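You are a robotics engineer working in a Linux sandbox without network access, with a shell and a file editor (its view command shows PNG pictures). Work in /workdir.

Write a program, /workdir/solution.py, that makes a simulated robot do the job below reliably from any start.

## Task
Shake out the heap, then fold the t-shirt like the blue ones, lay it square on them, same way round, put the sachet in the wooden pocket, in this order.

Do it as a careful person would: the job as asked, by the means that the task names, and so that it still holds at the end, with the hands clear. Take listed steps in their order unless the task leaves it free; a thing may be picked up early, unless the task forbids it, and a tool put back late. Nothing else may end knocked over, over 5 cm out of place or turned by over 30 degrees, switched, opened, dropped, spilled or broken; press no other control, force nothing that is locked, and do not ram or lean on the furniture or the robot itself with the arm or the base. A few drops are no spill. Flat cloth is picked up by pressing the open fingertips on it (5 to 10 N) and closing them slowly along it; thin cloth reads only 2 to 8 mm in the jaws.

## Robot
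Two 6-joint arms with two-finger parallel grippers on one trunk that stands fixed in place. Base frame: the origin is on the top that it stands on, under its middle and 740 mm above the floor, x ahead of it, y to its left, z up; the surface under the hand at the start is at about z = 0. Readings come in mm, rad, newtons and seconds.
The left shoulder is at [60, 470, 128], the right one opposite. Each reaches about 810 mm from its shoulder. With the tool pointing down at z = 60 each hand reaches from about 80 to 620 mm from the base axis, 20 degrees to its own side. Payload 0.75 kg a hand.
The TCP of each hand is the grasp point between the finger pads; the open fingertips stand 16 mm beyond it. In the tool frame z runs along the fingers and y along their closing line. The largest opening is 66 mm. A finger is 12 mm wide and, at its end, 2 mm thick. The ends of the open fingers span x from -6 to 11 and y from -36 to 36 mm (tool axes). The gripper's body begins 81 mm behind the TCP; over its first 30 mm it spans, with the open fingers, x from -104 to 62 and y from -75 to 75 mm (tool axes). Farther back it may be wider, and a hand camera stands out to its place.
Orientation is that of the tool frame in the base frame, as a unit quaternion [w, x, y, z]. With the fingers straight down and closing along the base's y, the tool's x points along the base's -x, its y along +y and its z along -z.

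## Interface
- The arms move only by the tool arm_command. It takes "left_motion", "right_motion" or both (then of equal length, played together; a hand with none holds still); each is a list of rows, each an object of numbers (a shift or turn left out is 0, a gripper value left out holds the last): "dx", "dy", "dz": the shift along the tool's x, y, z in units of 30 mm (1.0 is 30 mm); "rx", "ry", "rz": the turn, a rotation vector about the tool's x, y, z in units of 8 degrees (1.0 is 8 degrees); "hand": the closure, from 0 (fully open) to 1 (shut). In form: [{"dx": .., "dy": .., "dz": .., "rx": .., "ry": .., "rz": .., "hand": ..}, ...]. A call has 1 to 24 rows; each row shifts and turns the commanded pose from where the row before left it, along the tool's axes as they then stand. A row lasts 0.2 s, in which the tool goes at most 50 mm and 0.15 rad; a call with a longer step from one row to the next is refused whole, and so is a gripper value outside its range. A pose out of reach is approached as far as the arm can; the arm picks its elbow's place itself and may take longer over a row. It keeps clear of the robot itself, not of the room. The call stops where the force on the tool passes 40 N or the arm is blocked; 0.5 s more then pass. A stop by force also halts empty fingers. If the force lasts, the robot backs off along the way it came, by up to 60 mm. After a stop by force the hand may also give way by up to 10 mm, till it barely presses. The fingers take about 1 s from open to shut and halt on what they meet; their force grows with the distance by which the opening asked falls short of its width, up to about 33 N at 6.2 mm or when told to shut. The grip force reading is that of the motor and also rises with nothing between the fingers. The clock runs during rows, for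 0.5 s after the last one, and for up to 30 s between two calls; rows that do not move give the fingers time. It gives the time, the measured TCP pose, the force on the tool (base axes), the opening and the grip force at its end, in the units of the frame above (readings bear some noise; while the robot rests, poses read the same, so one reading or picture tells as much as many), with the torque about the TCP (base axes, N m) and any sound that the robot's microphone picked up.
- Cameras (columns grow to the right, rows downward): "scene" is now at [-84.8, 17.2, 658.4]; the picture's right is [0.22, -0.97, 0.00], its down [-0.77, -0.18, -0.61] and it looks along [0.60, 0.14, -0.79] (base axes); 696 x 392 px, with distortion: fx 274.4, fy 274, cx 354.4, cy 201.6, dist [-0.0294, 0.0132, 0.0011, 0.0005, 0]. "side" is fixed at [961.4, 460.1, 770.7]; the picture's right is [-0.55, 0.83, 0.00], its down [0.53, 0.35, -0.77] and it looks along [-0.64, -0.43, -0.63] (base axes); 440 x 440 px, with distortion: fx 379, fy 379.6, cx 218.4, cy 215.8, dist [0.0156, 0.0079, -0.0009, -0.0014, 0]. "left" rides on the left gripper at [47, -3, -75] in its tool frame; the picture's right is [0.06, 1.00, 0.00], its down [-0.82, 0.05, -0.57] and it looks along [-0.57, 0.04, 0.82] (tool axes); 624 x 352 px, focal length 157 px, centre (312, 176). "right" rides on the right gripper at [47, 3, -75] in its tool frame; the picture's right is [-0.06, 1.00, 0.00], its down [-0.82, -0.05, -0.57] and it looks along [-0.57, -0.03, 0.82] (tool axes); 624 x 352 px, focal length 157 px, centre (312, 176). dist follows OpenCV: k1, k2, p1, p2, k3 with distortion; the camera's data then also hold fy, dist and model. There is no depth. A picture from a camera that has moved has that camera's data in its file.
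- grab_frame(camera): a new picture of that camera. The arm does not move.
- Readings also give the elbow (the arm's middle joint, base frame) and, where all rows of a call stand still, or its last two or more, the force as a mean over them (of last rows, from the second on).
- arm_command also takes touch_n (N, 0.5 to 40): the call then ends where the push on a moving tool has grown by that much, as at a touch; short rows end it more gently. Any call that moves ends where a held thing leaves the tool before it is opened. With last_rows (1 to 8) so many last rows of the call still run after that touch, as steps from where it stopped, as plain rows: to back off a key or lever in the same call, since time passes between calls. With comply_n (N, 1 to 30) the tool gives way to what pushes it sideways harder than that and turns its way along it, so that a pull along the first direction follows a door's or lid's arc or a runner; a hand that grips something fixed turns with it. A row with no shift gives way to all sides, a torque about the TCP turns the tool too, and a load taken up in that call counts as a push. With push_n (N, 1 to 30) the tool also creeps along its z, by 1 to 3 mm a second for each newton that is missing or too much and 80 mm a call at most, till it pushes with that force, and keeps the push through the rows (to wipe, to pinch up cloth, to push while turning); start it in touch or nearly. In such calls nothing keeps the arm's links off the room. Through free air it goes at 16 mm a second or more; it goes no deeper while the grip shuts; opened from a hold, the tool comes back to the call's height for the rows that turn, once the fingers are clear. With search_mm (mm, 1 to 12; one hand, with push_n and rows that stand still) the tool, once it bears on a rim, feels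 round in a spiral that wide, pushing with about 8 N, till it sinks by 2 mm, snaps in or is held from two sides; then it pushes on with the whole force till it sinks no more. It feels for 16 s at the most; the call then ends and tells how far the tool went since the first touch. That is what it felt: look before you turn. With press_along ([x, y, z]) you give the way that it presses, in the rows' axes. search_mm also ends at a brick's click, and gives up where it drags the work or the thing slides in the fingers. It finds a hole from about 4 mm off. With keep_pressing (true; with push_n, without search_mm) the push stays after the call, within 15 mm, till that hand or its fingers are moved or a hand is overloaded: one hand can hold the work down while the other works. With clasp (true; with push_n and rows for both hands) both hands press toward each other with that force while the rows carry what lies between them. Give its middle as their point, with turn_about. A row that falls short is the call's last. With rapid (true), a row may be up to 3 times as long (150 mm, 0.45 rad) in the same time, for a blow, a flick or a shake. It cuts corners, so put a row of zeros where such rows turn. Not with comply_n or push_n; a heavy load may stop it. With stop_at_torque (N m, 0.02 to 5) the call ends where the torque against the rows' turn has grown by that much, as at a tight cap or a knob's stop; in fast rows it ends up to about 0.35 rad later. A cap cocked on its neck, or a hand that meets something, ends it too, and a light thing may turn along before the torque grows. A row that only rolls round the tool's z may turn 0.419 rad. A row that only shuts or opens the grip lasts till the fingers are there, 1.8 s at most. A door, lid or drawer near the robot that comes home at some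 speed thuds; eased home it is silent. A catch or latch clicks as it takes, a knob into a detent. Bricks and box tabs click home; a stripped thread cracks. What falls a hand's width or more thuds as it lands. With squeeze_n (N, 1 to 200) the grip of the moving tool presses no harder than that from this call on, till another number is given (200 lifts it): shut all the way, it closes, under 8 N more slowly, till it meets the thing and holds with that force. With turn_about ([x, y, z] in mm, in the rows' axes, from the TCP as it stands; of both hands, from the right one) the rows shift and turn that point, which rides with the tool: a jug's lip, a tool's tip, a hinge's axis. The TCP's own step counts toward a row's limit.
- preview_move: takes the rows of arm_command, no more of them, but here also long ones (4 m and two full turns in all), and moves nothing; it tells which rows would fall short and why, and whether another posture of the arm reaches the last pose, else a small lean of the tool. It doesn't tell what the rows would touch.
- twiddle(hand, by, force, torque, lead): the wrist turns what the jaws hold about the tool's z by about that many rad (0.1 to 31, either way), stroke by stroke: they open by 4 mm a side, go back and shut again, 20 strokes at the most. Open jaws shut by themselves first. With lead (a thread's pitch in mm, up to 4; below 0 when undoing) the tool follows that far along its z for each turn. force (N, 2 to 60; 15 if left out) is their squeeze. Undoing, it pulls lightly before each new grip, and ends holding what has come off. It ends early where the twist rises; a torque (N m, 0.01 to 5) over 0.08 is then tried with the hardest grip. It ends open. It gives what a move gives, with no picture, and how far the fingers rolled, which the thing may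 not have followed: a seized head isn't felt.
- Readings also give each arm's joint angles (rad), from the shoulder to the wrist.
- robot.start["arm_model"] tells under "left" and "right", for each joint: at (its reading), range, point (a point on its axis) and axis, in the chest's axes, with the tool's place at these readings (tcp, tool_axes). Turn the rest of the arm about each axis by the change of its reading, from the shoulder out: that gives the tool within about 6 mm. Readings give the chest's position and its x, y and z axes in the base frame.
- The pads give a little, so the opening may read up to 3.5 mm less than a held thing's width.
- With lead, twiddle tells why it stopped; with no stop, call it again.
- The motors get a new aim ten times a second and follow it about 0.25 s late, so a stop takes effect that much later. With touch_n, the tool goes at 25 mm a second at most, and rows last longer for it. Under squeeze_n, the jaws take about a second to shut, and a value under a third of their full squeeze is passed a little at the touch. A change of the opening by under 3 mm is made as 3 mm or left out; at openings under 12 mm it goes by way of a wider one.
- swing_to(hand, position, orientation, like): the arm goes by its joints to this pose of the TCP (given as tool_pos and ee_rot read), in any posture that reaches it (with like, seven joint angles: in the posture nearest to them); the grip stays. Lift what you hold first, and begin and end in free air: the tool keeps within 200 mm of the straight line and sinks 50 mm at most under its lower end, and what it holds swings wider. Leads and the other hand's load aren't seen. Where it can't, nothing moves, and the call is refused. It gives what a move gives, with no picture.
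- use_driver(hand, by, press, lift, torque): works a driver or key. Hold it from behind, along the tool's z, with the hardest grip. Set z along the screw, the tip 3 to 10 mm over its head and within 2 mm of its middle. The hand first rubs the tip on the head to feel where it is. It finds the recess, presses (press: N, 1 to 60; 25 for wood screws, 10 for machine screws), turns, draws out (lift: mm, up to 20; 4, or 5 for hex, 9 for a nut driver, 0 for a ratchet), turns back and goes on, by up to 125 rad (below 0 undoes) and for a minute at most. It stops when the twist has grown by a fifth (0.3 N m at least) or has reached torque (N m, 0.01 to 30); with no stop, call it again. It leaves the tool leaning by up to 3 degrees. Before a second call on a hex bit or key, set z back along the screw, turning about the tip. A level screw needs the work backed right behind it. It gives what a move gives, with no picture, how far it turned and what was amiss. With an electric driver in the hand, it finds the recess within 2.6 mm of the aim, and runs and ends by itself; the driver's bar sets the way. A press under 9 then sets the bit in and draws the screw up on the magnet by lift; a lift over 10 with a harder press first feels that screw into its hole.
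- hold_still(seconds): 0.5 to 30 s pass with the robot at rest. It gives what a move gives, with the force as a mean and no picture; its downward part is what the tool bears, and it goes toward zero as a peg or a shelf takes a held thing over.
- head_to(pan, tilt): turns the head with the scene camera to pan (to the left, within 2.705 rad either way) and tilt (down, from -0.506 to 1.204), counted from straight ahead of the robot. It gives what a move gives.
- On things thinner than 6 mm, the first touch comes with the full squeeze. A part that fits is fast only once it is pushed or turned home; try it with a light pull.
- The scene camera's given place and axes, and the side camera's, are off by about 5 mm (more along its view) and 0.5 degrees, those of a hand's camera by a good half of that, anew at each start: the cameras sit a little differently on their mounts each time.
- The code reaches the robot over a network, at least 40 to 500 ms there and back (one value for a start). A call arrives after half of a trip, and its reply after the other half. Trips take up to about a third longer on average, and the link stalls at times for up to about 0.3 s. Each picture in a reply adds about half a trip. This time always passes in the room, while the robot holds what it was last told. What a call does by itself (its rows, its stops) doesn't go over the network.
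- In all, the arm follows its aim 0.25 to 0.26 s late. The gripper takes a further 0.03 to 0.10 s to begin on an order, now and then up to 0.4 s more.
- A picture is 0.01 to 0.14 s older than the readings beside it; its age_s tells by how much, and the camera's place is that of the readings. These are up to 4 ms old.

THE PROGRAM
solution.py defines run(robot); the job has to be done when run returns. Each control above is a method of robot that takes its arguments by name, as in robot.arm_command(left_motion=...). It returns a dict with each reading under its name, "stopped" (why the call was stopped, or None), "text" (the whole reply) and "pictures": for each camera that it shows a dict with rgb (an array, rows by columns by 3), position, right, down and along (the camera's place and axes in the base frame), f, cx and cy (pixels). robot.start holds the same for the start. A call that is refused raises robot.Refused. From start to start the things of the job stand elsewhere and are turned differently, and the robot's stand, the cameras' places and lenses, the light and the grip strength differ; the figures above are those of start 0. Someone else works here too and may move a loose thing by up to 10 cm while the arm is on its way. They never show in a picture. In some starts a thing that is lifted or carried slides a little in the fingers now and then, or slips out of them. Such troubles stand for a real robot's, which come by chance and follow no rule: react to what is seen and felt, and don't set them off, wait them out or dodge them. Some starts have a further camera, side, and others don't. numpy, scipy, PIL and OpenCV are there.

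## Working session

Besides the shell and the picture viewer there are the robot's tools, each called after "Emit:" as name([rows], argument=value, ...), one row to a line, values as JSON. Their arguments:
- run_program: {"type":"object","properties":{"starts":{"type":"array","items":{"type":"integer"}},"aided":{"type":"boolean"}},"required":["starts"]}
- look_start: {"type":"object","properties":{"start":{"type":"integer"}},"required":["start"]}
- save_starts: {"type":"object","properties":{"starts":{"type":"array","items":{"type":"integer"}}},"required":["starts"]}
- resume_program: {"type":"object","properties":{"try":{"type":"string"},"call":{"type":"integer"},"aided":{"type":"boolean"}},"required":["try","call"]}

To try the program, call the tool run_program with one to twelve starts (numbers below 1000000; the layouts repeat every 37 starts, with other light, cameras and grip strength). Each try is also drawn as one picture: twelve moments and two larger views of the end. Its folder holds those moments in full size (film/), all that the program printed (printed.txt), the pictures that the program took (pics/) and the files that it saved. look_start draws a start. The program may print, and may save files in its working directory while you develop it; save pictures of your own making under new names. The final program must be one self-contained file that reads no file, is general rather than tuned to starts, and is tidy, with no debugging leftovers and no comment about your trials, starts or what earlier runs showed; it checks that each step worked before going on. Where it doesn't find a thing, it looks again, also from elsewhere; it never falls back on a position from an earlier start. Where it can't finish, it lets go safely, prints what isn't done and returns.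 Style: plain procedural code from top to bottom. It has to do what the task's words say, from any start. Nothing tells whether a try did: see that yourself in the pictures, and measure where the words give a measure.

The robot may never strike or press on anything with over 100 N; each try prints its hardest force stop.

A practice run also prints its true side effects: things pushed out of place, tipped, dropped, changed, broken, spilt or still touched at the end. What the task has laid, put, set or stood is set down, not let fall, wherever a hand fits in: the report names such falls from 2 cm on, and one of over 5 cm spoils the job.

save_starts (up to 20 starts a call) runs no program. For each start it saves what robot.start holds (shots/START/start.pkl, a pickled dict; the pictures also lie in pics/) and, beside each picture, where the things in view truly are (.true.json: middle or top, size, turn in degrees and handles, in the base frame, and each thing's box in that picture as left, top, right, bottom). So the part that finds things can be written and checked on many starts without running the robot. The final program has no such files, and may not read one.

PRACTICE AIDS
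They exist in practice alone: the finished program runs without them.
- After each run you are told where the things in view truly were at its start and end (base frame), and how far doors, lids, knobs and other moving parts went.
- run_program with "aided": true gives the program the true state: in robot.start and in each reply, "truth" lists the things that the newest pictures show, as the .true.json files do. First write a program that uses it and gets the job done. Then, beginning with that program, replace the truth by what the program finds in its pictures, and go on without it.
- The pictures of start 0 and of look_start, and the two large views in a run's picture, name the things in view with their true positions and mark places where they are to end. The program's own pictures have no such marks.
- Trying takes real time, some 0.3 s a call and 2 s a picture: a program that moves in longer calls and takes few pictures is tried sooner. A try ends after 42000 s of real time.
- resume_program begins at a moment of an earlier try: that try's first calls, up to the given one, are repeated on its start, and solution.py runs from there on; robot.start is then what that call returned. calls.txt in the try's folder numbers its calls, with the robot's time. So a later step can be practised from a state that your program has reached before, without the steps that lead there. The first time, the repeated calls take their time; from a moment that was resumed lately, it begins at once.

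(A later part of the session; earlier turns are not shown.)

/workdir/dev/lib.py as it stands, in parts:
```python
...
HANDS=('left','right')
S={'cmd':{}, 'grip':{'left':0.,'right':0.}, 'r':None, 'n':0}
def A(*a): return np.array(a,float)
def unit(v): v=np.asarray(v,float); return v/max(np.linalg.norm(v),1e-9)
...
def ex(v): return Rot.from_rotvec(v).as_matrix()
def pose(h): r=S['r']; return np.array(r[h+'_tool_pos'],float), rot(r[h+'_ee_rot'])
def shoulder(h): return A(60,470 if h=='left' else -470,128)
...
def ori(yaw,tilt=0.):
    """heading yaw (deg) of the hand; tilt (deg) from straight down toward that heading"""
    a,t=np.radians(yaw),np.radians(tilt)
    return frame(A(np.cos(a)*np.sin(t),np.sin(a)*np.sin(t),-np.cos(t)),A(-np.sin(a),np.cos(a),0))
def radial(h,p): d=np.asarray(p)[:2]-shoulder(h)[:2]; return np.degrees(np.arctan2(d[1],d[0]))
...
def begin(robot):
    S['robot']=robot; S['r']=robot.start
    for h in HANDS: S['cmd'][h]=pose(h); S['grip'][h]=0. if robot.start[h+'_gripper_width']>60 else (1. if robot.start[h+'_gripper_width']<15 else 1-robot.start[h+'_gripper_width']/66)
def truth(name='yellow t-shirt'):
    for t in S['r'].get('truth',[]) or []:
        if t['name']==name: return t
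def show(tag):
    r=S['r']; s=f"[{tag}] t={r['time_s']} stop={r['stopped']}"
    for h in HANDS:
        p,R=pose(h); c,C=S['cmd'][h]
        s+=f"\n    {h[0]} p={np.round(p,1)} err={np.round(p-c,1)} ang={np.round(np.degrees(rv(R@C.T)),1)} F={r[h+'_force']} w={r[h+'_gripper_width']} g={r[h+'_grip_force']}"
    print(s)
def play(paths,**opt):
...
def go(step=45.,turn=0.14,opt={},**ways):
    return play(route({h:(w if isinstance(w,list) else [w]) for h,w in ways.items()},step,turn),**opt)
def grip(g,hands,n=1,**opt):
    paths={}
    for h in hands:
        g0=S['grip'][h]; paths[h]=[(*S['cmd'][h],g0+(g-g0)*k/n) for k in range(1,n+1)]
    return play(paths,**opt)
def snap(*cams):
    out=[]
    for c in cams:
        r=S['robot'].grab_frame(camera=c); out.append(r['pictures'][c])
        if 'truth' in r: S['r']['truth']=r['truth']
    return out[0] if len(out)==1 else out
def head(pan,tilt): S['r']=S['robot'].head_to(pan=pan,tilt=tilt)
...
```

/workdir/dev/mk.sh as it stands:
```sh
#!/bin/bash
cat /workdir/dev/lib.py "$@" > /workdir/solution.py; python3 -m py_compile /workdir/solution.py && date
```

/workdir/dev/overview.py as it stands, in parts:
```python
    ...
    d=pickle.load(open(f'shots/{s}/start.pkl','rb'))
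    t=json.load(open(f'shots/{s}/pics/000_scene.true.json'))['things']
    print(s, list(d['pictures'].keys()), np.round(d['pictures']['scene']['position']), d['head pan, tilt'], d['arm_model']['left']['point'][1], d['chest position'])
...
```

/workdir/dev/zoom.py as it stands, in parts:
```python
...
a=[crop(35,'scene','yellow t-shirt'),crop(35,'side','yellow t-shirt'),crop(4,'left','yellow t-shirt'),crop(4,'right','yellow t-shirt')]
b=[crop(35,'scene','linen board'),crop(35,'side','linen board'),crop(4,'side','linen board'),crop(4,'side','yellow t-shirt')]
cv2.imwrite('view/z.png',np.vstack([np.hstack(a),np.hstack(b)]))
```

View /workdir/view/m.png

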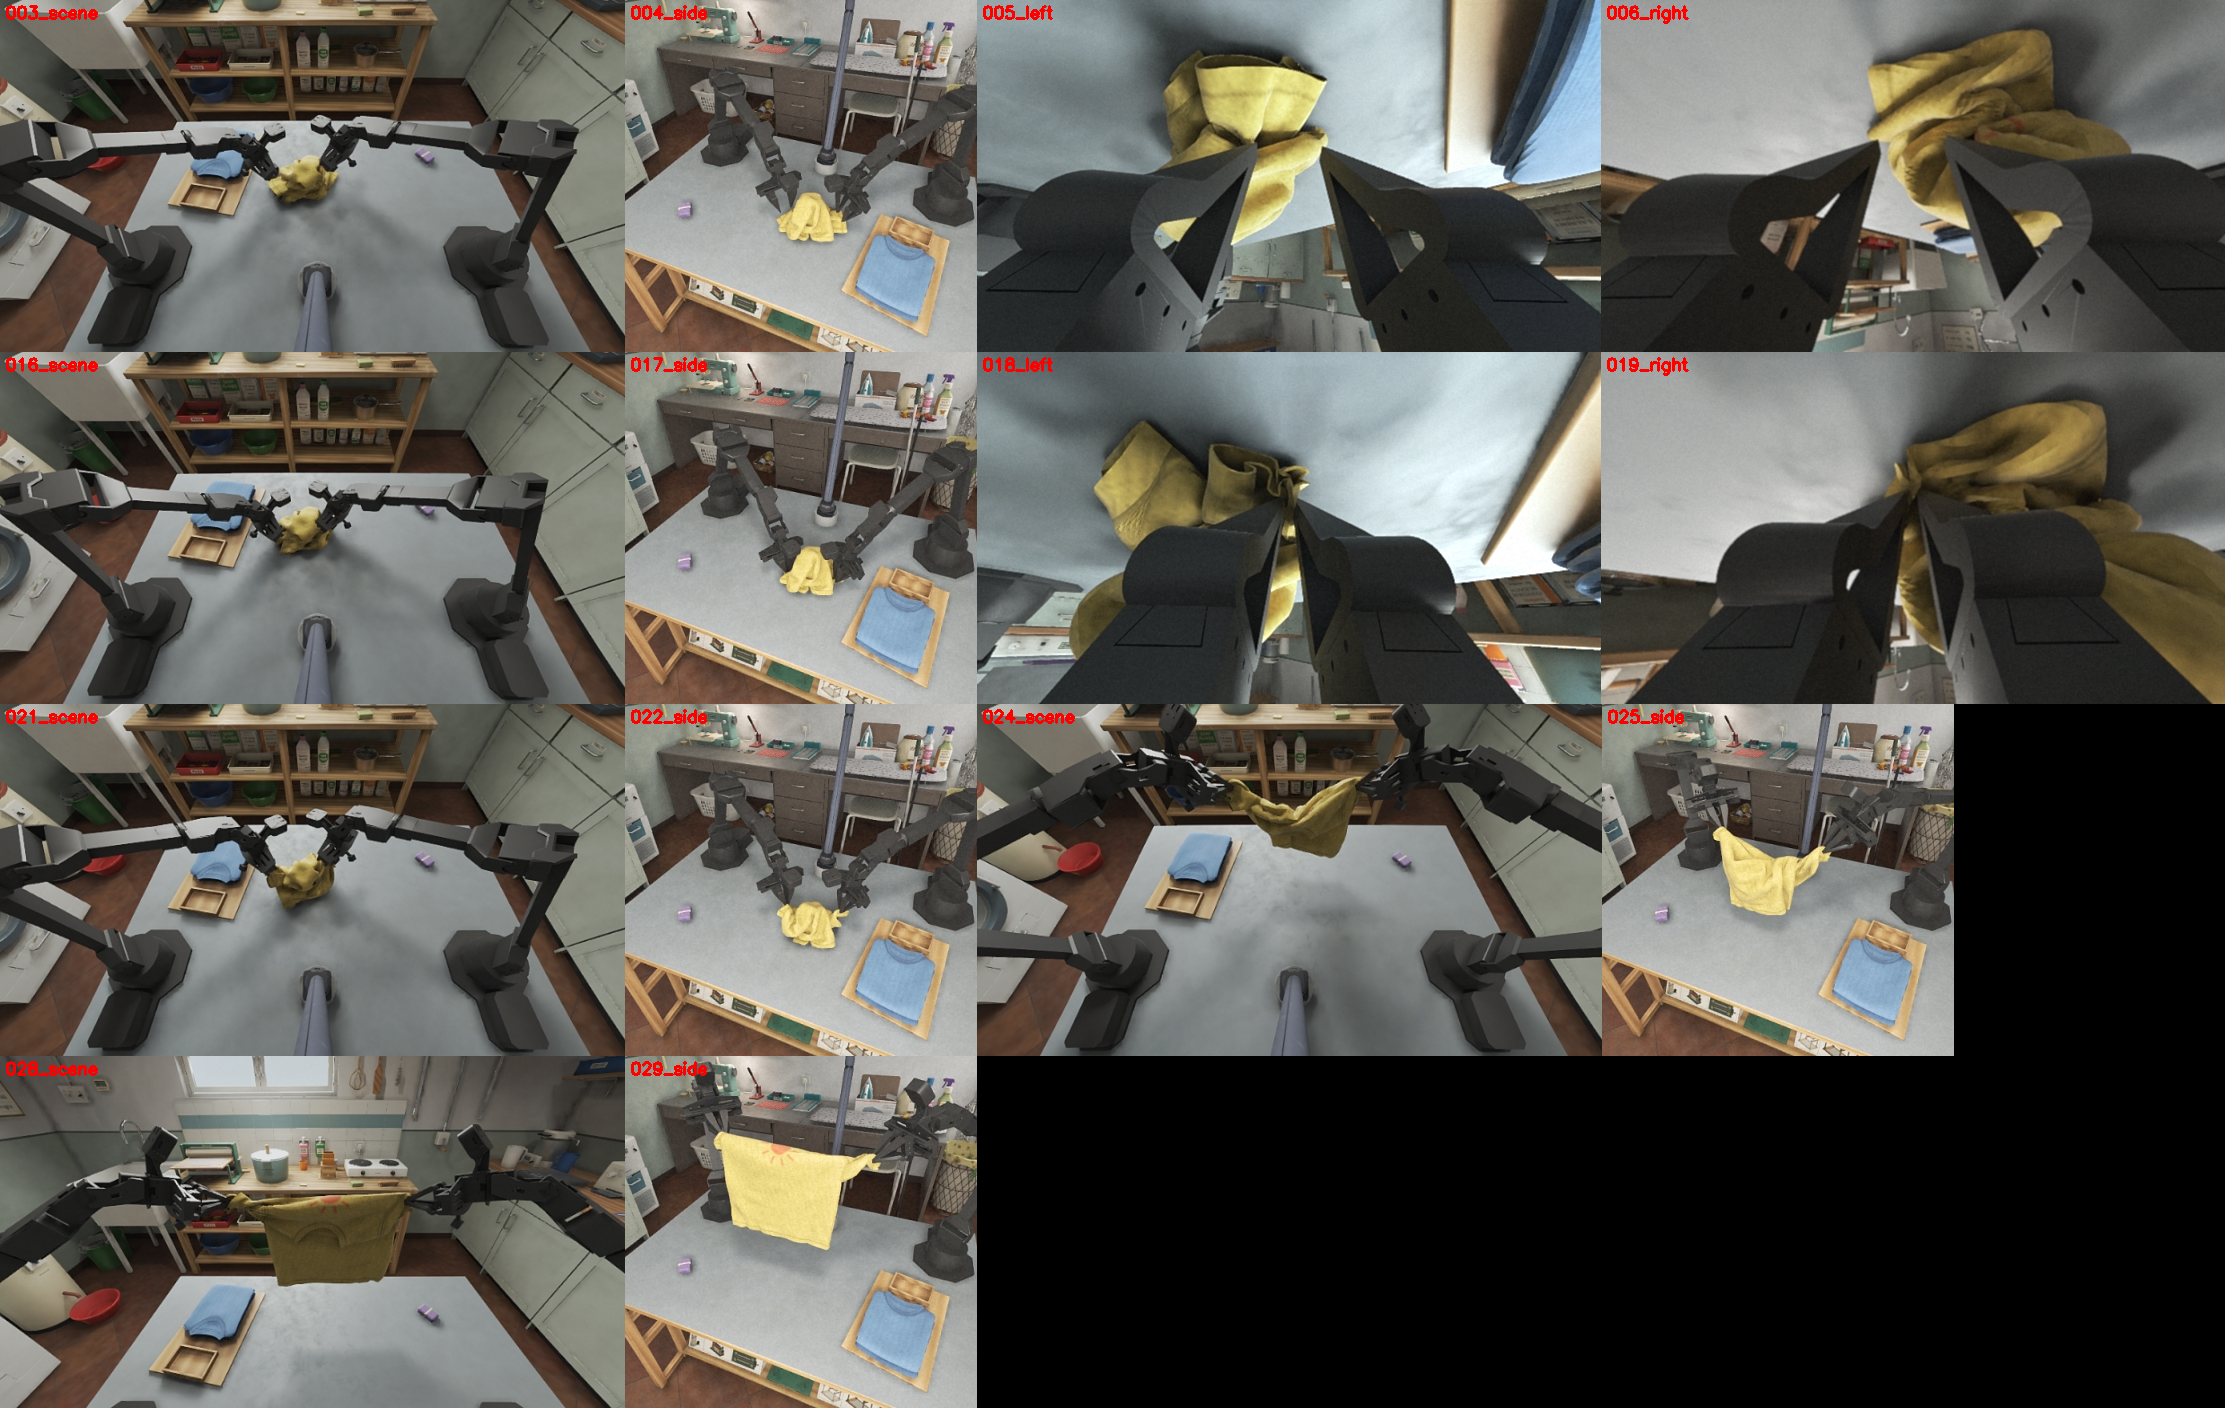

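```bash
cd /workdir; which gcc g++ cc clang tcc rustc go; python3 -c "import numba" ; python3 - <<'E'
import json
L={}
for s in range(37):
    t=json.load(open(f'shots/{s}/pics/000_scene.true.json'))['things']
    L[s]=[x for x in t if x['name']=='linen board'][0]['centre'][:2]
open('dev/layouts.py','w').write('LAY='+repr(L)+'''
def layout():
    c=truth('linen board')['centre']
    return min(LAY,key=lambda s:np.hypot(LAY[s][0]-c[0],LAY[s][1]-c[1]))
''')
E
cat >> dev/lib.py <<'E'
def tcp(tip,R): return np.asarray(tip,float)-16*R[:,2]
def at(xy,z,R,g=None): return (tcp(A(xy[0],xy[1],z),R),R,g)
def pinch(T,R,opening=40,press=16,rows=2,hover=45):
    g=1-opening/66
    go(**{h:[at(T[h],max(hover,min(S['cmd'][h][0][2],130)),R[h],g),at(T[h],hover,R[h],g),at(T[h],10,R[h],g),at(T[h],-press/2,R[h],g),at(T[h],-press,R[h],g)] for h in T}); show('press')
    grip(1.0,list(T),n=rows); show('pinch')
def park():
    go(**{h:[(S['cmd'][h][0]+A(0,0,70),)] for h in HANDS})
    go(left=(A(230,400,260),ori(-20,20)),right=(A(230,-400,260),ori(20,20)))
E
cat > dev/e2.py <<'E'
def shake(n,d):
    paths={}
    for h in HANDS:
        p,R=S['cmd'][h]; paths[h]=[(p+d,R,1.),(p+d,R,1.),(p,R,1.),(p,R,1.)]*n
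    play(paths,rapid=True); show('shaken')
def run(robot):
    begin(robot)
    L=layout(); V={17:0,4:1,32:2,15:3}[L]; print('layout',L,'variant',V)
    t=truth(); board=np.array(truth('linen board')['centre'])
    yc=board[1]-390
    head(0,1.0)
    c=np.array(t['centre']); a,b=np.array(t['own_corners'][2]),np.array(t['own_corners'][3])
    T={'left':a+unit((c-a)*[1,1,0])*10,'right':b+unit((c-b)*[1,1,0])*5}
    R={h:ori(radial(h,T[h]),25) for h in HANDS}
    pinch(T,R,opening=[40,30,30,40][V],rows=[2,1,2,3][V],hover=60)
    sg={'left':1,'right':-1}
    half=[205,215,225,215][V]
    go(**{h:[at(T[h],100,R[h]),at((200,yc+sg[h]*170),380,ori(-sg[h]*60,55)),at((150,yc+sg[h]*half),420,ori(-sg[h]*70,55))] for h in HANDS}); show('up')
    shake(2,A(0,0,-80))
    snap('side'); print(truth())
    if V in (0,1):
        go(**{h:[at((130,yc+sg[h]*half),290,ori(-sg[h]*70,45)),at((250,yc+sg[h]*half),170,ori(-sg[h]*60,35)),at((420,yc+sg[h]*half),25,ori(-sg[h]*50,25))] for h in HANDS})
    else:
        go(**{h:[at((130,yc+sg[h]*half),290,ori(-sg[h]*70,45))] for h in HANDS})
        go(step=140,turn=0.4,opt=dict(rapid=True),**{h:[at((220,yc+sg[h]*half),190,ori(-sg[h]*60,35)),at((330,yc+sg[h]*half),110,ori(-sg[h]*55,30)),at((430,yc+sg[h]*half),30,ori(-sg[h]*50,25))] for h in HANDS})
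    show('laid')
    grip(0.3,HANDS); park()
    snap('scene','side'); t=truth(); print(t)
    a,b=sorted([np.array(x) for x in t['own_corners'][:2]],key=lambda p:-p[1])
    u=unit((b-a)*[1,1,0]); v=A(-u[1],u[0],0)
    T={'left':a+u*15+v*20,'right':b-u*15+v*20}
    R={h:ori(radial(h,T[h]),15) for h in HANDS}
    pinch(T,R,opening=[40,30,30,40][V],rows=[2,1,2,3][V])
    half=140
    go(**{h:[at(T[h],60,R[h]),at((300,yc+sg[h]*half),350,ori(-sg[h]*55,55)),at((400,yc+sg[h]*half),540,ori(-sg[h]*45,75))] for h in HANDS}); show('up')
    shake(2,A(0,0,-80))
    snap('side'); print(truth())
    if V in (0,2):
        go(**{h:[at((530,yc+sg[h]*half),450,ori(-sg[h]*40,70)),at((350,yc+sg[h]*half),230,ori(-sg[h]*55,40)),at((170,yc+sg[h]*half),60,ori(-sg[h]*75,20)),at((110,yc+sg[h]*half),15,ori(-sg[h]*80,15))] for h in HANDS})
    else:
        go(**{h:[at((280,yc+sg[h]*half),480,ori(-sg[h]*55,70))] for h in HANDS})
        go(step=145,turn=0.44,opt=dict(rapid=True),**{h:[at((400,yc+sg[h]*half),470,ori(-sg[h]*45,70)),at((500,yc+sg[h]*half),400,ori(-sg[h]*40,65)),at((440,yc+sg[h]*half),280,ori(-sg[h]*45,50)),at((360,yc+sg[h]*half),170,ori(-sg[h]*55,35)),at((280,yc+sg[h]*half),90,ori(-sg[h]*65,25))] for h in HANDS})
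        go(**{h:[at((170,yc+sg[h]*half),40,ori(-sg[h]*75,20)),at((110,yc+sg[h]*half),15,ori(-sg[h]*80,15))] for h in HANDS})
    show('laid')
    grip(0.3,HANDS); park()
    snap('scene','side'); t=truth(); print(t)
E
dev/mk.sh dev/layouts.py dev/e2.py
cat > dev/fake.py <<'E'
"""dry run of solution.py on an ideal robot (no cloth): checks row limits, syntax, counts time"""
import sys, pickle, json, numpy as np, importlib.util, copy
from scipy.spatial.transform import Rotation as Rot
class Fake:
    class Refused(Exception): pass
    def __init__(s,n,tr=None):
        s.start=pickle.load(open(f'/workdir/shots/{n}/start.pkl','rb')); s.start['truth']=json.load(open(f'/workdir/shots/{n}/pics/000_scene.true.json'))['things']
        s.st={k:v for k,v in s.start.items() if k!='pictures'}; s.t=0; s.n=0; s.tr=tr
    def rep(s):
        s.n+=1; s.st['time_s']=round(s.t,1); r=copy.deepcopy(s.st); r['pictures']={}; return r
    def arm_command(s,left_motion=None,right_motion=None,**o):
        k=3 if o.get('rapid') else 1; n=0
        if left_motion and right_motion: assert len(left_motion)==len(right_motion)
        for h,rows in (('left',left_motion),('right',right_motion)):
            if not rows: continue
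            assert 1<=len(rows)<=24; n=len(rows)
            p=np.array(s.st[h+'_tool_pos'],float); q=s.st[h+'_ee_rot']; R=Rot.from_quat([*q[1:],q[0]])
            for r in rows:
                d=np.array([r.get(a,0) for a in('dx','dy','dz')])*30; w=np.radians(np.array([r.get(a,0) for a in('rx','ry','rz')])*8)
                assert np.linalg.norm(d)<=50*k+1e-6,(h,d); assert np.linalg.norm(w)<=0.15*k+1e-6 or (abs(w[2])<0.419 and np.linalg.norm(w[:2])+np.linalg.norm(d)<1e-9),(h,w)
                p=p+R.apply(d); R=R*Rot.from_rotvec(w)
                if 'hand' in r: assert 0<=r['hand']<=1; s.st[h+'_gripper_width']=max(5.,66*(1-r['hand']))
            q=R.as_quat(); s.st[h+'_tool_pos']=list(p); s.st[h+'_ee_rot']=[q[3],*q[:3]]
        s.t+=0.2*n+0.7; return s.rep()
    def head_to(s,pan,tilt): s.t+=1.2; return s.rep()
    def hold_still(s,seconds): s.t+=seconds; return s.rep()
    def swing_to(s,hand,position,orientation,like=None):
        s.st[hand+'_tool_pos']=list(position); s.st[hand+'_ee_rot']=list(orientation); s.t+=3; return s.rep()
    def grab_frame(s,camera):
        s.t+=0.4; r={'pictures':{camera:s.start['pictures'][camera]},'stopped':None,'truth':s.st['truth']}; return r
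if __name__=='__main__':
    for n in sys.argv[1:]:
        spec=importlib.util.spec_from_file_location('sol','/workdir/solution.py'); m=importlib.util.module_from_spec(spec); spec.loader.exec_module(m)
        f=Fake(int(n)); m.show=lambda t:None; m.run(f); print('start',n,'time',round(f.t,1),'calls',f.n)
E
python3 dev/fake.py 17 4 32 15 | cut -c1-150
```

```text
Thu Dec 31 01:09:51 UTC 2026
layout 17 variant 0
{'name': 'yellow t-shirt', 'centre': [327.0, 45.0, 32.0], 'corners': [[252.0, 123.0, 2.0], [355.0, -74.0, 3.0], [401.0, -41.0, 4.0], [327.0, 172.0, 8.
{'name': 'yellow t-shirt', 'centre': [327.0, 45.0, 32.0], 'corners': [[252.0, 123.0, 2.0], [355.0, -74.0, 3.0], [401.0, -41.0, 4.0], [327.0, 172.0, 8.
{'name': 'yellow t-shirt', 'centre': [327.0, 45.0, 32.0], 'corners': [[252.0, 123.0, 2.0], [355.0, -74.0, 3.0], [401.0, -41.0, 4.0], [327.0, 172.0, 8.
{'name': 'yellow t-shirt', 'centre': [327.0, 45.0, 32.0], 'corners': [[252.0, 123.0, 2.0], [355.0, -74.0, 3.0], [401.0, -41.0, 4.0], [327.0, 172.0, 8.
start 17 time 41.2 calls 17
layout 4 variant 1
{'name': 'yellow t-shirt', 'centre': [271.0, 15.0, 32.0], 'corners': [[163.0, 14.0, 2.0], [377.0, -46.0, 4.0], [384.0, 11.0, 4.0], [179.0, 103.0, 8.0]
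{'name': 'yellow t-shirt', 'centre': [271.0, 15.0, 32.0], 'corners': [[163.0, 14.0, 2.0], [377.0, -46.0, 4.0], [384.0, 11.0, 4.0], [179.0, 103.0, 8.0]
{'name': 'yellow t-shirt', 'centre': [271.0, 15.0, 32.0], 'corners': [[163.0, 14.0, 2.0], [377.0, -46.0, 4.0], [384.0, 11.0, 4.0], [179.0, 103.0, 8.0]
{'name': 'yellow t-shirt', 'centre': [271.0, 15.0, 32.0], 'corners': [[163.0, 14.0, 2.0], [377.0, -46.0, 4.0], [384.0, 11.0, 4.0], [179.0, 103.0, 8.0]
start 4 time 41.4 calls 19
layout 32 variant 2
{'name': 'yellow t-shirt', 'centre': [434.0, 15.0, 32.0], 'corners': [[340.0, 70.0, 2.0], [493.0, -92.0, 4.0], [528.0, -47.0, 4.0], [400.0, 138.0, 8.0
{'name': 'yellow t-shirt', 'centre': [434.0, 15.0, 32.0], 'corners': [[340.0, 70.0, 2.0], [493.0, -92.0, 4.0], [528.0, -47.0, 4.0], [400.0, 138.0, 8.0
   unreachable? left [495.  -6. 145.] None
   unreachable? left [495.  -6.  60.] None
   unreachable? left [495.  -6.  25.] [-8.30079420e-01  1.08438673e+00  4.75275139e-01 -1.69425071e-17
  1.32013140e+00 -7.22741649e-18]
   unreachable? left [495.  -6.  75.] None
{'name': 'yellow t-shirt', 'centre': [434.0, 15.0, 32.0], 'corners': [[340.0, 70.0, 2.0], [493.0, -92.0, 4.0], [528.0, -47.0, 4.0], [400.0, 138.0, 8.0
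{'name': 'yellow t-shirt', 'centre': [434.0, 15.0, 32.0], 'corners': [[340.0, 70.0, 2.0], [493.0, -92.0, 4.0], [528.0, -47.0, 4.0], [400.0, 138.0, 8.0
start 32 time 40.9 calls 18
layout 15 variant 3
{'name': 'yellow t-shirt', 'centre': [313.0, 21.0, 32.0], 'corners': [[223.0, 82.0, 2.0], [367.0, -89.0, 3.0], [404.0, -46.0, 4.0], [286.0, 146.0, 8.0
{'name': 'yellow t-shirt', 'centre': [313.0, 21.0, 32.0], 'corners': [[223.0, 82.0, 2.0], [367.0, -89.0, 3.0], [404.0, -46.0, 4.0], [286.0, 146.0, 8.0
{'name': 'yellow t-shirt', 'centre': [313.0, 21.0, 32.0], 'corners': [[223.0, 82.0, 2.0], [367.0, -89.0, 3.0], [404.0, -46.0, 4.0], [286.0, 146.0, 8.0
{'name': 'yellow t-shirt', 'centre': [313.0, 21.0, 32.0], 'corners': [[223.0, 82.0, 2.0], [367.0, -89.0, 3.0], [404.0, -46.0, 4.0], [286.0, 146.0, 8.0
start 15 time 41.5 calls 20which: no gcc in (/usr/local/sbin:/usr/local/bin:/usr/sbin:/usr/bin:/sbin:/bin)
which: no g++ in (/usr/local/sbin:/usr/local/bin:/usr/sbin:/usr/bin:/sbin:/bin)
which: no cc in (/usr/local/sbin:/usr/local/bin:/usr/sbin:/usr/bin:/sbin:/bin)
which: no clang in (/usr/local/sbin:/usr/local/bin:/usr/sbin:/usr/bin:/sbin:/bin)
which: no tcc in (/usr/local/sbin:/usr/local/bin:/usr/sbin:/usr/bin:/sbin:/bin)
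which: no rustc in (/usr/local/sbin:/usr/local/bin:/usr/sbin:/usr/bin:/sbin:/bin)
which: no go in (/usr/local/sbin:/usr/local/bin:/usr/sbin:/usr/bin:/sbin:/bin)
Traceback (most recent call last):
  File "<string>", line 1, in <module>
    import numba
ModuleNotFoundError: No module named 'numba'
```

Emit:
run_program(starts=[17,4,32,15], aided=true)

```text
start 17: the program ran to its end; ended at 54 s after 23 calls; force stops 1, the hardest at 53 N; side effects: none; picture: runs/006_start17/film.png
truly, at the start (base frame, mm): yellow t-shirt middle [327.0, 45.0, 32.0], its own corners (two of the hem, then the upper outer ends) [[402.0, 19.0, 1.0], [332.0, 39.0, 1.0], [318.0, 155.0, 1.0], [348.0, -47.0, 1.0]], the middle of its top edge [258.0, 97.0, 5.0], 21% lying open; sachet middle [435.0, -394.0, 11.0], turned 35.0 degrees; wooden pocket top [259.0, 370.0, 8.0], turned 80.0 degrees; folded blue t-shirt middle [433.0, 337.0, 39.0], turned 81.0 degrees; linen board middle [386.0, 348.0, 13.0], turned 80.0 degrees; folded blue t-shirt middle [433.0, 348.0, 18.0], turned 79.0 degrees
truly, at the end (base frame, mm): yellow t-shirt middle [307.0, -40.0, 5.0], its own corners (two of the hem, then the upper outer ends) [[95.0, -200.0, 8.0], [89.0, 114.0, 2.0], [393.0, 107.0, 5.0], [382.0, -188.0, 1.0]], the middle of its top edge [505.0, -33.0, 2.0], 90% lying open; sachet middle [435.0, -394.0, 11.0], turned 35.0 degrees; wooden pocket top [259.0, 370.0, 8.0], turned 80.0 degrees; linen board middle [386.0, 348.0, 13.0], turned 80.0 degrees; folded blue t-shirt middle [433.0, 337.0, 39.0], turned 81.0 degrees; folded blue t-shirt middle [433.0, 348.0, 18.0], turned 79.0 degrees
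5  3.2] ang=[0.6 0.2 0.6] F=[-4.0, -0.8, 0.0] w=3.6 g=24.3
{'name': 'yellow t-shirt', 'centre': [345.0, -49.0, 8.0], 'corners': [[164.0, 100.0, 2.0], [171.0, -212.0, 11.0], [441.0, -250.0, 14.0], [416.0, 190.0, 3.0]], 'top_z': 36.0, 'own_corners': [[171.0, -212.0, 11.0], [164.0, 100.0, 2.0], [409.0, 179.0, 9.0], [415.0, -247.0, 20.0]], 'lies_open': 0.64, 'neck': [307.0, -29.0, 11.0]}
   STOPPED stopped in row 13 (right hand): the force on the tool passed its limit at 53 N (the readings are from after the stop); the commanded pose is now the measured one
[press] t=28.8 stop=stopped in row 13 (right hand): the force on the tool passed its limit at 53 N (the readings are from after the stop); the commanded pose is now the measured one
    l p=[186.5  81.8  17.8] err=[0. 0. 0.] ang=[0. 0. 0.] F=[0.5, -1.5, 3.5] w=40.0 g=0.0
    r p=[ 195.6 -191.2   21.4] err=[0. 0. 0.] ang=[0. 0. 0.] F=[0.7, -2.3, 6.4] w=39.2 g=0.1
[pinch] t=35.5 stop=None
    l p=[186.5  83.3  18. ] err=[0.  1.5 0.2] ang=[ 0.3  0.2 -0. ] F=[0.3, -2.2, 2.0] w=3.4 g=24.0
    r p=[ 194.1 -189.5   21.9] err=[-1.5  1.7  0.5] ang=[0.3 0.  0.1] F=[-0.9, 1.4, 3.1] w=4.0 g=5.7
[up] t=39.1 stop=None
    l p=[388.4 109.5 541. ] err=[-0.7  0.6 -3.1] ang=[ 0.5  0.6 -0.1] F=[-3.4, 4.1, -6.9] w=3.2 g=23.6
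    r p=[ 385.9 -193.4  540.1] err=[-3.2 -0.5 -4. ] ang=[-0.1  0.6  0.5] F=[-3.3, -0.5, -4.6] w=3.8 g=5.3
[shaken] t=41.7 stop=None
    l p=[388.4 110.5 544.2] err=[-0.7  1.6  0.1] ang=[0.4 0.8 0.1] F=[-3.8, 2.8, -7.2] w=3.2 g=23.6
    r p=[ 388.6 -195.4  541.1] err=[-0.5 -2.5 -3. ] ang=[0.1 0.4 0.3] F=[-2.8, -0.4, -5.3] w=3.8 g=4.7
{'name': 'yellow t-shirt', 'centre': [408.0, -47.0, 350.0], 'corners': [[378.0, 124.0, 214.0], [362.0, -221.0, 248.0], [436.0, -222.0, 214.0], [411.0, 136.0, 214.0]], 'top_z': 555.0, 'own_corners': [[395.0, -191.0, 517.0], [386.0, 105.0, 527.0], [370.0, 100.0, 216.0], [372.0, -212.0, 238.0]], 'lies_open': 0.12, 'neck': [415.0, -46.0, 157.0]}
[laid] t=46.9 stop=None
    l p=[112.7 101.5  38.4] err=[ 3.4 -0.6  7.9] ang=[-0.7  0.2  0.5] F=[0.3, -1.4, 3.5] w=3.2 g=24.0
    r p=[ 112.  -185.6   33. ] err=[2.7 0.5 2.5] ang=[ 0.9 -0.1 -0.2] F=[0.0, 0.4, 2.2] w=3.6 g=4.6
{'name': 'yellow t-shirt', 'centre': [307.0, -40.0, 5.0], 'corners': [[86.0, 114.0, 12.0], [95.0, -200.0, 8.0], [457.0, -204.0, 5.0], [442.0, 142.0, 11.0]], 'top_z': 25.0, 'own_corners': [[95.0, -200.0, 8.0], [89.0, 114.0, 2.0], [393.0, 107.0, 5.0], [382.0, -188.0, 1.0]], 'lies_open': 0.9, 'neck': [505.0, -33.0, 2.0]}

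start 4: the program ran to its end; ended at 49 s after 25 calls; force stops 0; side effects: none; picture: runs/006_start4/film.png
truly, at the start (base frame, mm): yellow t-shirt middle [271.0, 15.0, 32.0], its own corners (two of the hem, then the upper outer ends) [[341.0, 52.0, 1.0], [279.0, 15.0, 1.0], [185.0, 84.0, 1.0], [353.0, -32.0, 1.0]], the middle of its top edge [185.0, 1.0, 5.0], 20% lying open; sachet middle [401.0, -437.0, 11.0], turned -6.0 degrees; wooden pocket top [261.0, 345.0, 8.0], turned 86.0 degrees; folded blue t-shirt middle [438.0, 328.0, 39.0], turned 86.0 degrees; linen board middle [390.0, 335.0, 13.0], turned 86.0 degrees; folded blue t-shirt middle [437.0, 337.0, 18.0], turned 85.0 degrees
truly, at the end (base frame, mm): yellow t-shirt middle [260.0, -42.0, 8.0], its own corners (two of the hem, then the upper outer ends) [[167.0, -219.0, 2.0], [183.0, 79.0, 9.0], [316.0, 174.0, 1.0], [373.0, -253.0, 14.0]], the middle of its top edge [421.0, -9.0, 2.0], 74% lying open; sachet middle [401.0, -437.0, 11.0], turned -6.0 degrees; wooden pocket top [261.0, 345.0, 8.0], turned 86.0 degrees; linen board middle [390.0, 335.0, 13.0], turned 86.0 degrees; folded blue t-shirt middle [438.0, 328.0, 39.0], turned 86.0 degrees; folded blue t-shirt middle [437.0, 337.0, 18.0], turned 85.0 degrees
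.0, 104.0, 111.0], [124.0, 182.0, 405.0], [146.0, -277.0, 404.0]], 'lies_open': 0.18, 'neck': [136.0, -53.0, 322.0]}
[laid] t=19.4 stop=None
    l p=[411.1 163.1  41.3] err=[-4.6 -2.1  1.8] ang=[-0.5 -0.  -0.3] F=[-4.5, 2.6, 0.6] w=2.3 g=10.5
    r p=[ 410.3 -273.2   42.7] err=[-5.4  2.   3.2] ang=[0.8 0.3 0.3] F=[-3.5, -1.7, -0.6] w=2.7 g=6.3
{'name': 'yellow t-shirt', 'centre': [317.0, -49.0, 8.0], 'corners': [[141.0, -198.0, 19.0], [418.0, -276.0, 5.0], [406.0, 189.0, 16.0], [170.0, 110.0, 10.0]], 'top_z': 35.0, 'own_corners': [[163.0, -196.0, 1.0], [210.0, 101.0, 1.0], [400.0, 177.0, 20.0], [401.0, -270.0, 4.0]], 'lies_open': 0.64, 'neck': [328.0, -49.0, 6.0]}
[press] t=27.9 stop=None
    l p=[230.4  78.4  21.1] err=[ 4.6 -8.5 21.6] ang=[-2.7 -1.4  0.2] F=[-2.0, 2.3, 21.4] w=30.0 g=0.1
    r p=[ 190.5 -175.1   21.2] err=[ 7.1 13.  21.7] ang=[ 3.5 -2.  -0.1] F=[-3.5, -7.0, 30.6] w=30.0 g=0.1
[pinch] t=33.5 stop=None
    l p=[230.2  77.7  21. ] err=[ 4.4 -9.2 21.5] ang=[-2.9 -1.6  0. ] F=[-2.9, 0.4, 23.2] w=3.8 g=6.3
    r p=[ 189.8 -172.3   21.2] err=[ 6.4 15.8 21.7] ang=[ 4.4 -2.1 -0.2] F=[-4.7, -3.0, 35.8] w=4.2 g=9.7
[up] t=37.0 stop=None
    l p=[383.8  97.4 546.3] err=[-5.3  1.5  2.2] ang=[-0.1 -0.1 -0.4] F=[-4.5, 3.6, -7.8] w=1.9 g=31.9
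    r p=[ 386.3 -208.7  542.6] err=[-2.8 -2.8 -1.5] ang=[ 0.2 -0.1  0.2] F=[-3.0, -0.7, -5.8] w=3.4 g=6.8
[shaken] t=39.3 stop=None
    l p=[385.1 101.3 544. ] err=[-4.   5.4 -0.1] ang=[-0.1 -0.1 -0.1] F=[-3.0, 4.2, -7.8] w=1.9 g=31.9
    r p=[ 387.2 -208.   542.6] err=[-1.9 -2.1 -1.5] ang=[ 0.5 -0.   0.4] F=[-4.7, -1.3, -6.4] w=3.4 g=7.0
{'name': 'yellow t-shirt', 'centre': [404.0, -41.0, 392.0], 'corners': [[349.0, 111.0, 306.0], [385.0, -213.0, 459.0], [452.0, -186.0, 294.0], [430.0, 121.0, 297.0]], 'top_z': 549.0, 'own_corners': [[385.0, -203.0, 461.0], [346.0, 36.0, 470.0], [352.0, 108.0, 300.0], [407.0, -212.0, 275.0]], 'lies_open': 0.17, 'neck': [405.0, -6.0, 232.0]}
[laid] t=44.1 stop=None
    l p=[112.4  86.5  36.8] err=[ 3.1 -2.6  6.3] ang=[-1.  -0.6  0.4] F=[0.8, -0.1, 0.9] w=1.9 g=32.5
    r p=[ 112.7 -195.9   32.9] err=[3.4 3.2 2.4] ang=[ 1.2 -1.  -0.3] F=[0.9, 0.3, 2.6] w=3.4 g=7.6
{'name': 'yellow t-shirt', 'centre': [260.0, -42.0, 8.0], 'corners': [[107.0, -215.0, 11.0], [366.0, -261.0, 17.0], [336.0, 178.0, 11.0], [119.0, 96.0, 18.0]], 'top_z': 31.0, 'own_corners': [[167.0, -219.0, 2.0], [183.0, 79.0, 9.0], [316.0, 174.0, 1.0], [373.0, -253.0, 14.0]], 'lies_open': 0.74, 'neck': [421.0, -9.0, 2.0]}

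start 32: the program ran to its end; ended at 47 s after 24 calls; force stops 1, the hardest at 41 N; side effects: none; picture: runs/006_start32/film.png
truly, at the start (base frame, mm): yellow t-shirt middle [434.0, 15.0, 32.0], its own corners (two of the hem, then the upper outer ends) [[513.0, 11.0, 1.0], [440.0, 11.0, 1.0], [396.0, 119.0, 1.0], [480.0, -68.0, 1.0]], the middle of its top edge [353.0, 47.0, 5.0], 21% lying open; sachet middle [429.0, -399.0, 11.0], turned -73.0 degrees; wooden pocket top [287.0, 387.0, 8.0], turned 89.0 degrees; folded blue t-shirt middle [464.0, 381.0, 39.0], turned 89.0 degrees; linen board middle [416.0, 384.0, 13.0], turned 89.0 degrees; folded blue t-shirt middle [463.0, 387.0, 18.0], turned 88.0 degrees
truly, at the end (base frame, mm): yellow t-shirt middle [239.0, -34.0, 11.0], its own corners (two of the hem, then the upper outer ends) [[107.0, 147.0, 4.0], [368.0, 143.0, 2.0], [373.0, -183.0, 6.0], [304.0, -115.0, 19.0]], the middle of its top edge [124.0, -189.0, 2.0], 59% lying open; sachet middle [429.0, -399.0, 11.0], turned -73.0 degrees; wooden pocket top [287.0, 387.0, 8.0], turned 89.0 degrees; linen board middle [416.0, 384.0, 13.0], turned 89.0 degrees; folded blue t-shirt middle [464.0, 381.0, 39.0], turned 89.0 degrees; folded blue t-shirt middle [463.0, 387.0, 18.0], turned 88.0 degrees
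2.2, 1.0] w=1.9 g=23.8
{'name': 'yellow t-shirt', 'centre': [243.0, -210.0, 22.0], 'corners': [[113.0, -280.0, 6.0], [399.0, -250.0, 16.0], [428.0, -204.0, 10.0], [179.0, -99.0, 2.0]], 'top_z': 64.0, 'own_corners': [[178.0, -111.0, 2.0], [236.0, -268.0, 2.0], [119.0, -261.0, 1.0], [358.0, -197.0, 1.0]], 'lies_open': 0.29, 'neck': [204.0, -248.0, 54.0]}
   STOPPED stopped in row 17 (right hand): the force on the tool passed its limit at 41 N (the readings are from after the stop); the commanded pose is now the measured one
[press] t=28.6 stop=stopped in row 17 (right hand): the force on the tool passed its limit at 41 N (the readings are from after the stop); the commanded pose is now the measured one
    l p=[ 204.8 -120.4   14.8] err=[0. 0. 0.] ang=[0. 0. 0.] F=[-1.1, 1.1, 3.4] w=29.8 g=0.2
    r p=[ 257.8 -237.3   28.8] err=[0. 0. 0.] ang=[0. 0. 0.] F=[0.2, -2.2, 8.1] w=29.4 g=0.0
[pinch] t=31.3 stop=None
    l p=[ 205.  -118.9   15.5] err=[0.2 1.5 0.7] ang=[ 0.5 -0.1 -0.1] F=[-2.6, 5.0, -0.4] w=3.1 g=23.8
    r p=[ 257.3 -238.3   28.6] err=[-0.5 -1.  -0.2] ang=[-0.4  0.2  0.1] F=[0.3, -1.0, 1.1] w=2.8 g=24.2
[up] t=35.1 stop=None
    l p=[387.6 150.3 546.7] err=[-1.5  5.4  2.6] ang=[-0.5  0.6 -0.3] F=[-2.5, 1.2, -6.0] w=2.8 g=24.1
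    r p=[ 389.5 -154.1  539.4] err=[ 0.4  2.8 -4.7] ang=[-0.8  0.7  0.4] F=[-3.2, -3.9, -6.0] w=2.8 g=23.8
[shaken] t=37.3 stop=None
    l p=[388.2 148.9 544.3] err=[-0.9  4.   0.2] ang=[-0.8  0.3 -0.3] F=[-4.1, 3.0, -6.5] w=2.8 g=23.6
    r p=[ 394.5 -155.1  540.6] err=[ 5.4  1.8 -3.5] ang=[-0.4  0.7  0.4] F=[-2.7, -2.0, -6.5] w=2.8 g=24.1
{'name': 'yellow t-shirt', 'centre': [406.0, -23.0, 412.0], 'corners': [[382.0, 143.0, 531.0], [412.0, -191.0, 453.0], [429.0, -185.0, 439.0], [422.0, 159.0, 498.0]], 'top_z': 555.0, 'own_corners': [[390.0, 137.0, 528.0], [392.0, 143.0, 286.0], [400.0, -147.0, 253.0], [427.0, -94.0, 360.0]], 'lies_open': 0.22, 'neck': [392.0, -155.0, 490.0]}
[laid] t=41.8 stop=None
    l p=[112.7 135.3  41.7] err=[ 3.4 -2.8 11.2] ang=[-1.1  0.   0.1] F=[-0.5, -1.0, 2.7] w=2.8 g=23.7
    r p=[ 110.1 -151.6   35.4] err=[ 0.8 -1.5  4.9] ang=[ 0.   0.2 -0.2] F=[0.2, 1.4, 1.8] w=2.8 g=24.2
{'name': 'yellow t-shirt', 'centre': [239.0, -34.0, 11.0], 'corners': [[104.0, 157.0, 4.0], [100.0, -178.0, 11.0], [383.0, -177.0, 11.0], [390.0, 142.0, 2.0]], 'top_z': 46.0, 'own_corners': [[107.0, 147.0, 4.0], [368.0, 143.0, 2.0], [373.0, -183.0, 6.0], [304.0, -115.0, 19.0]], 'lies_open': 0.59, 'neck': [124.0, -189.0, 2.0]}

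start 15: the program ran to its end; ended at 50 s after 26 calls; force stops 0; side effects: none; picture: runs/006_start15/film.png
truly, at the start (base frame, mm): yellow t-shirt middle [313.0, 21.0, 32.0], its own corners (two of the hem, then the upper outer ends) [[392.0, 12.0, 1.0], [320.0, 17.0, 1.0], [282.0, 127.0, 1.0], [355.0, -64.0, 1.0]], the middle of its top edge [235.0, 58.0, 5.0], 21% lying open; sachet middle [446.0, -422.0, 11.0], turned 89.0 degrees; wooden pocket top [269.0, 350.0, 8.0], turned 84.0 degrees; folded blue t-shirt middle [446.0, 329.0, 39.0], turned 85.0 degrees; linen board middle [398.0, 337.0, 13.0], turned 84.0 degrees; folded blue t-shirt middle [444.0, 339.0, 18.0], turned 84.0 degrees
truly, at the end (base frame, mm): yellow t-shirt middle [299.0, -62.0, 8.0], its own corners (two of the hem, then the upper outer ends) [[85.0, -215.0, 3.0], [90.0, 101.0, 3.0], [436.0, 126.0, 6.0], [396.0, -251.0, 4.0]], the middle of its top edge [388.0, -74.0, 2.0], 80% lying open; sachet middle [446.0, -422.0, 11.0], turned 89.0 degrees; wooden pocket top [269.0, 350.0, 8.0], turned 84.0 degrees; linen board middle [398.0, 337.0, 13.0], turned 84.0 degrees; folded blue t-shirt middle [446.0, 329.0, 39.0], turned 85.0 degrees; folded blue t-shirt middle [444.0, 339.0, 18.0], turned 84.0 degrees
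 189.0], [180.0, 60.0, 192.0], [142.0, 173.0, 411.0], [141.0, -265.0, 424.0]], 'lies_open': 0.17, 'neck': [162.0, -77.0, 346.0]}
[laid] t=19.6 stop=None
    l p=[414.2 159.8  52.2] err=[-11.5  -7.4   7.7] ang=[-0.7 -0.3 -1.3] F=[-3.2, -5.2, 0.4] w=4.8 g=20.8
    r p=[ 413.2 -263.8   54.6] err=[-12.5   9.4  10.1] ang=[1.2 0.2 1. ] F=[-3.0, 7.1, -0.1] w=3.5 g=32.7
{'name': 'yellow t-shirt', 'centre': [378.0, -34.0, 8.0], 'corners': [[188.0, 90.0, 2.0], [234.0, -221.0, 2.0], [511.0, -201.0, 10.0], [448.0, 201.0, 5.0]], 'top_z': 38.0, 'own_corners': [[234.0, -221.0, 2.0], [188.0, 90.0, 2.0], [421.0, 199.0, 9.0], [467.0, -213.0, 17.0]], 'lies_open': 0.62, 'neck': [349.0, -30.0, 6.0]}
[press] t=27.8 stop=None
    l p=[212.9  72.   20.1] err=[  4.4 -10.   20.6] ang=[-2.7 -1.5 -0.1] F=[-1.1, 2.9, 19.8] w=40.0 g=0.3
    r p=[ 255.4 -198.6   17.4] err=[ 6.2  8.  17.9] ang=[ 2.5 -1.9 -0.1] F=[-1.9, -4.1, 21.1] w=40.3 g=0.0
[pinch] t=34.8 stop=None
    l p=[219.9  72.7  20.7] err=[11.4 -9.3 21.2] ang=[-3.  -2.1  0.1] F=[3.6, 3.0, 21.1] w=5.1 g=6.9
    r p=[ 255.5 -197.4   17.4] err=[ 6.3  9.2 17.9] ang=[ 2.9 -1.9 -0.1] F=[-2.5, -4.2, 23.2] w=4.5 g=11.0
[up] t=38.3 stop=None
    l p=[383.3  97.9 544.5] err=[-5.8 -0.   0.4] ang=[ 0.1  0.2 -0.5] F=[-4.0, 2.1, -7.6] w=4.5 g=5.2
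    r p=[ 385.3 -205.8  543.7] err=[-3.8 -1.9 -0.4] ang=[0.4 0.4 0.5] F=[-3.0, 0.0, -6.2] w=4.2 g=9.4
[shaken] t=40.5 stop=None
    l p=[381.9  99.4 540.7] err=[-7.2  1.5 -3.4] ang=[-0.2  0.  -0.4] F=[-3.5, 1.1, -7.1] w=4.5 g=5.2
    r p=[ 384.6 -206.6  546.4] err=[-4.5 -2.7  2.3] ang=[0.4 0.3 0.2] F=[-3.1, 0.0, -6.2] w=4.2 g=9.5
{'name': 'yellow t-shirt', 'centre': [402.0, -75.0, 354.0], 'corners': [[378.0, 96.0, 539.0], [388.0, -258.0, 279.0], [451.0, -225.0, 222.0], [450.0, 72.0, 201.0]], 'top_z': 564.0, 'own_corners': [[374.0, -213.0, 523.0], [379.0, 90.0, 522.0], [396.0, 85.0, 213.0], [379.0, -230.0, 251.0]], 'lies_open': 0.12, 'neck': [384.0, -85.0, 168.0]}
[laid] t=45.3 stop=None
    l p=[113.   90.7  34.4] err=[ 3.7 -0.4  3.9] ang=[-0.6 -0.8  0.5] F=[-0.8, 2.6, 1.3] w=4.2 g=3.6
    r p=[ 110.3 -194.8   35.8] err=[1.  2.3 5.3] ang=[ 0.8 -0.7 -0.3] F=[0.4, 0.6, 2.7] w=3.8 g=10.1
{'name': 'yellow t-shirt', 'centre': [299.0, -62.0, 8.0], 'corners': [[90.0, 101.0, 3.0], [85.0, -215.0, 3.0], [423.0, -246.0, 14.0], [444.0, 136.0, 4.0]], 'top_z': 35.0, 'own_corners': [[85.0, -215.0, 3.0], [90.0, 101.0, 3.0], [436.0, 126.0, 6.0], [396.0, -251.0, 4.0]], 'lies_open': 0.8, 'neck': [388.0, -74.0, 2.0]}
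```

```bash
ls /workdir/runs
```

```text
002_start1
004_start4
005_start17
006_start15
006_start17
006_start32
006_start4
```

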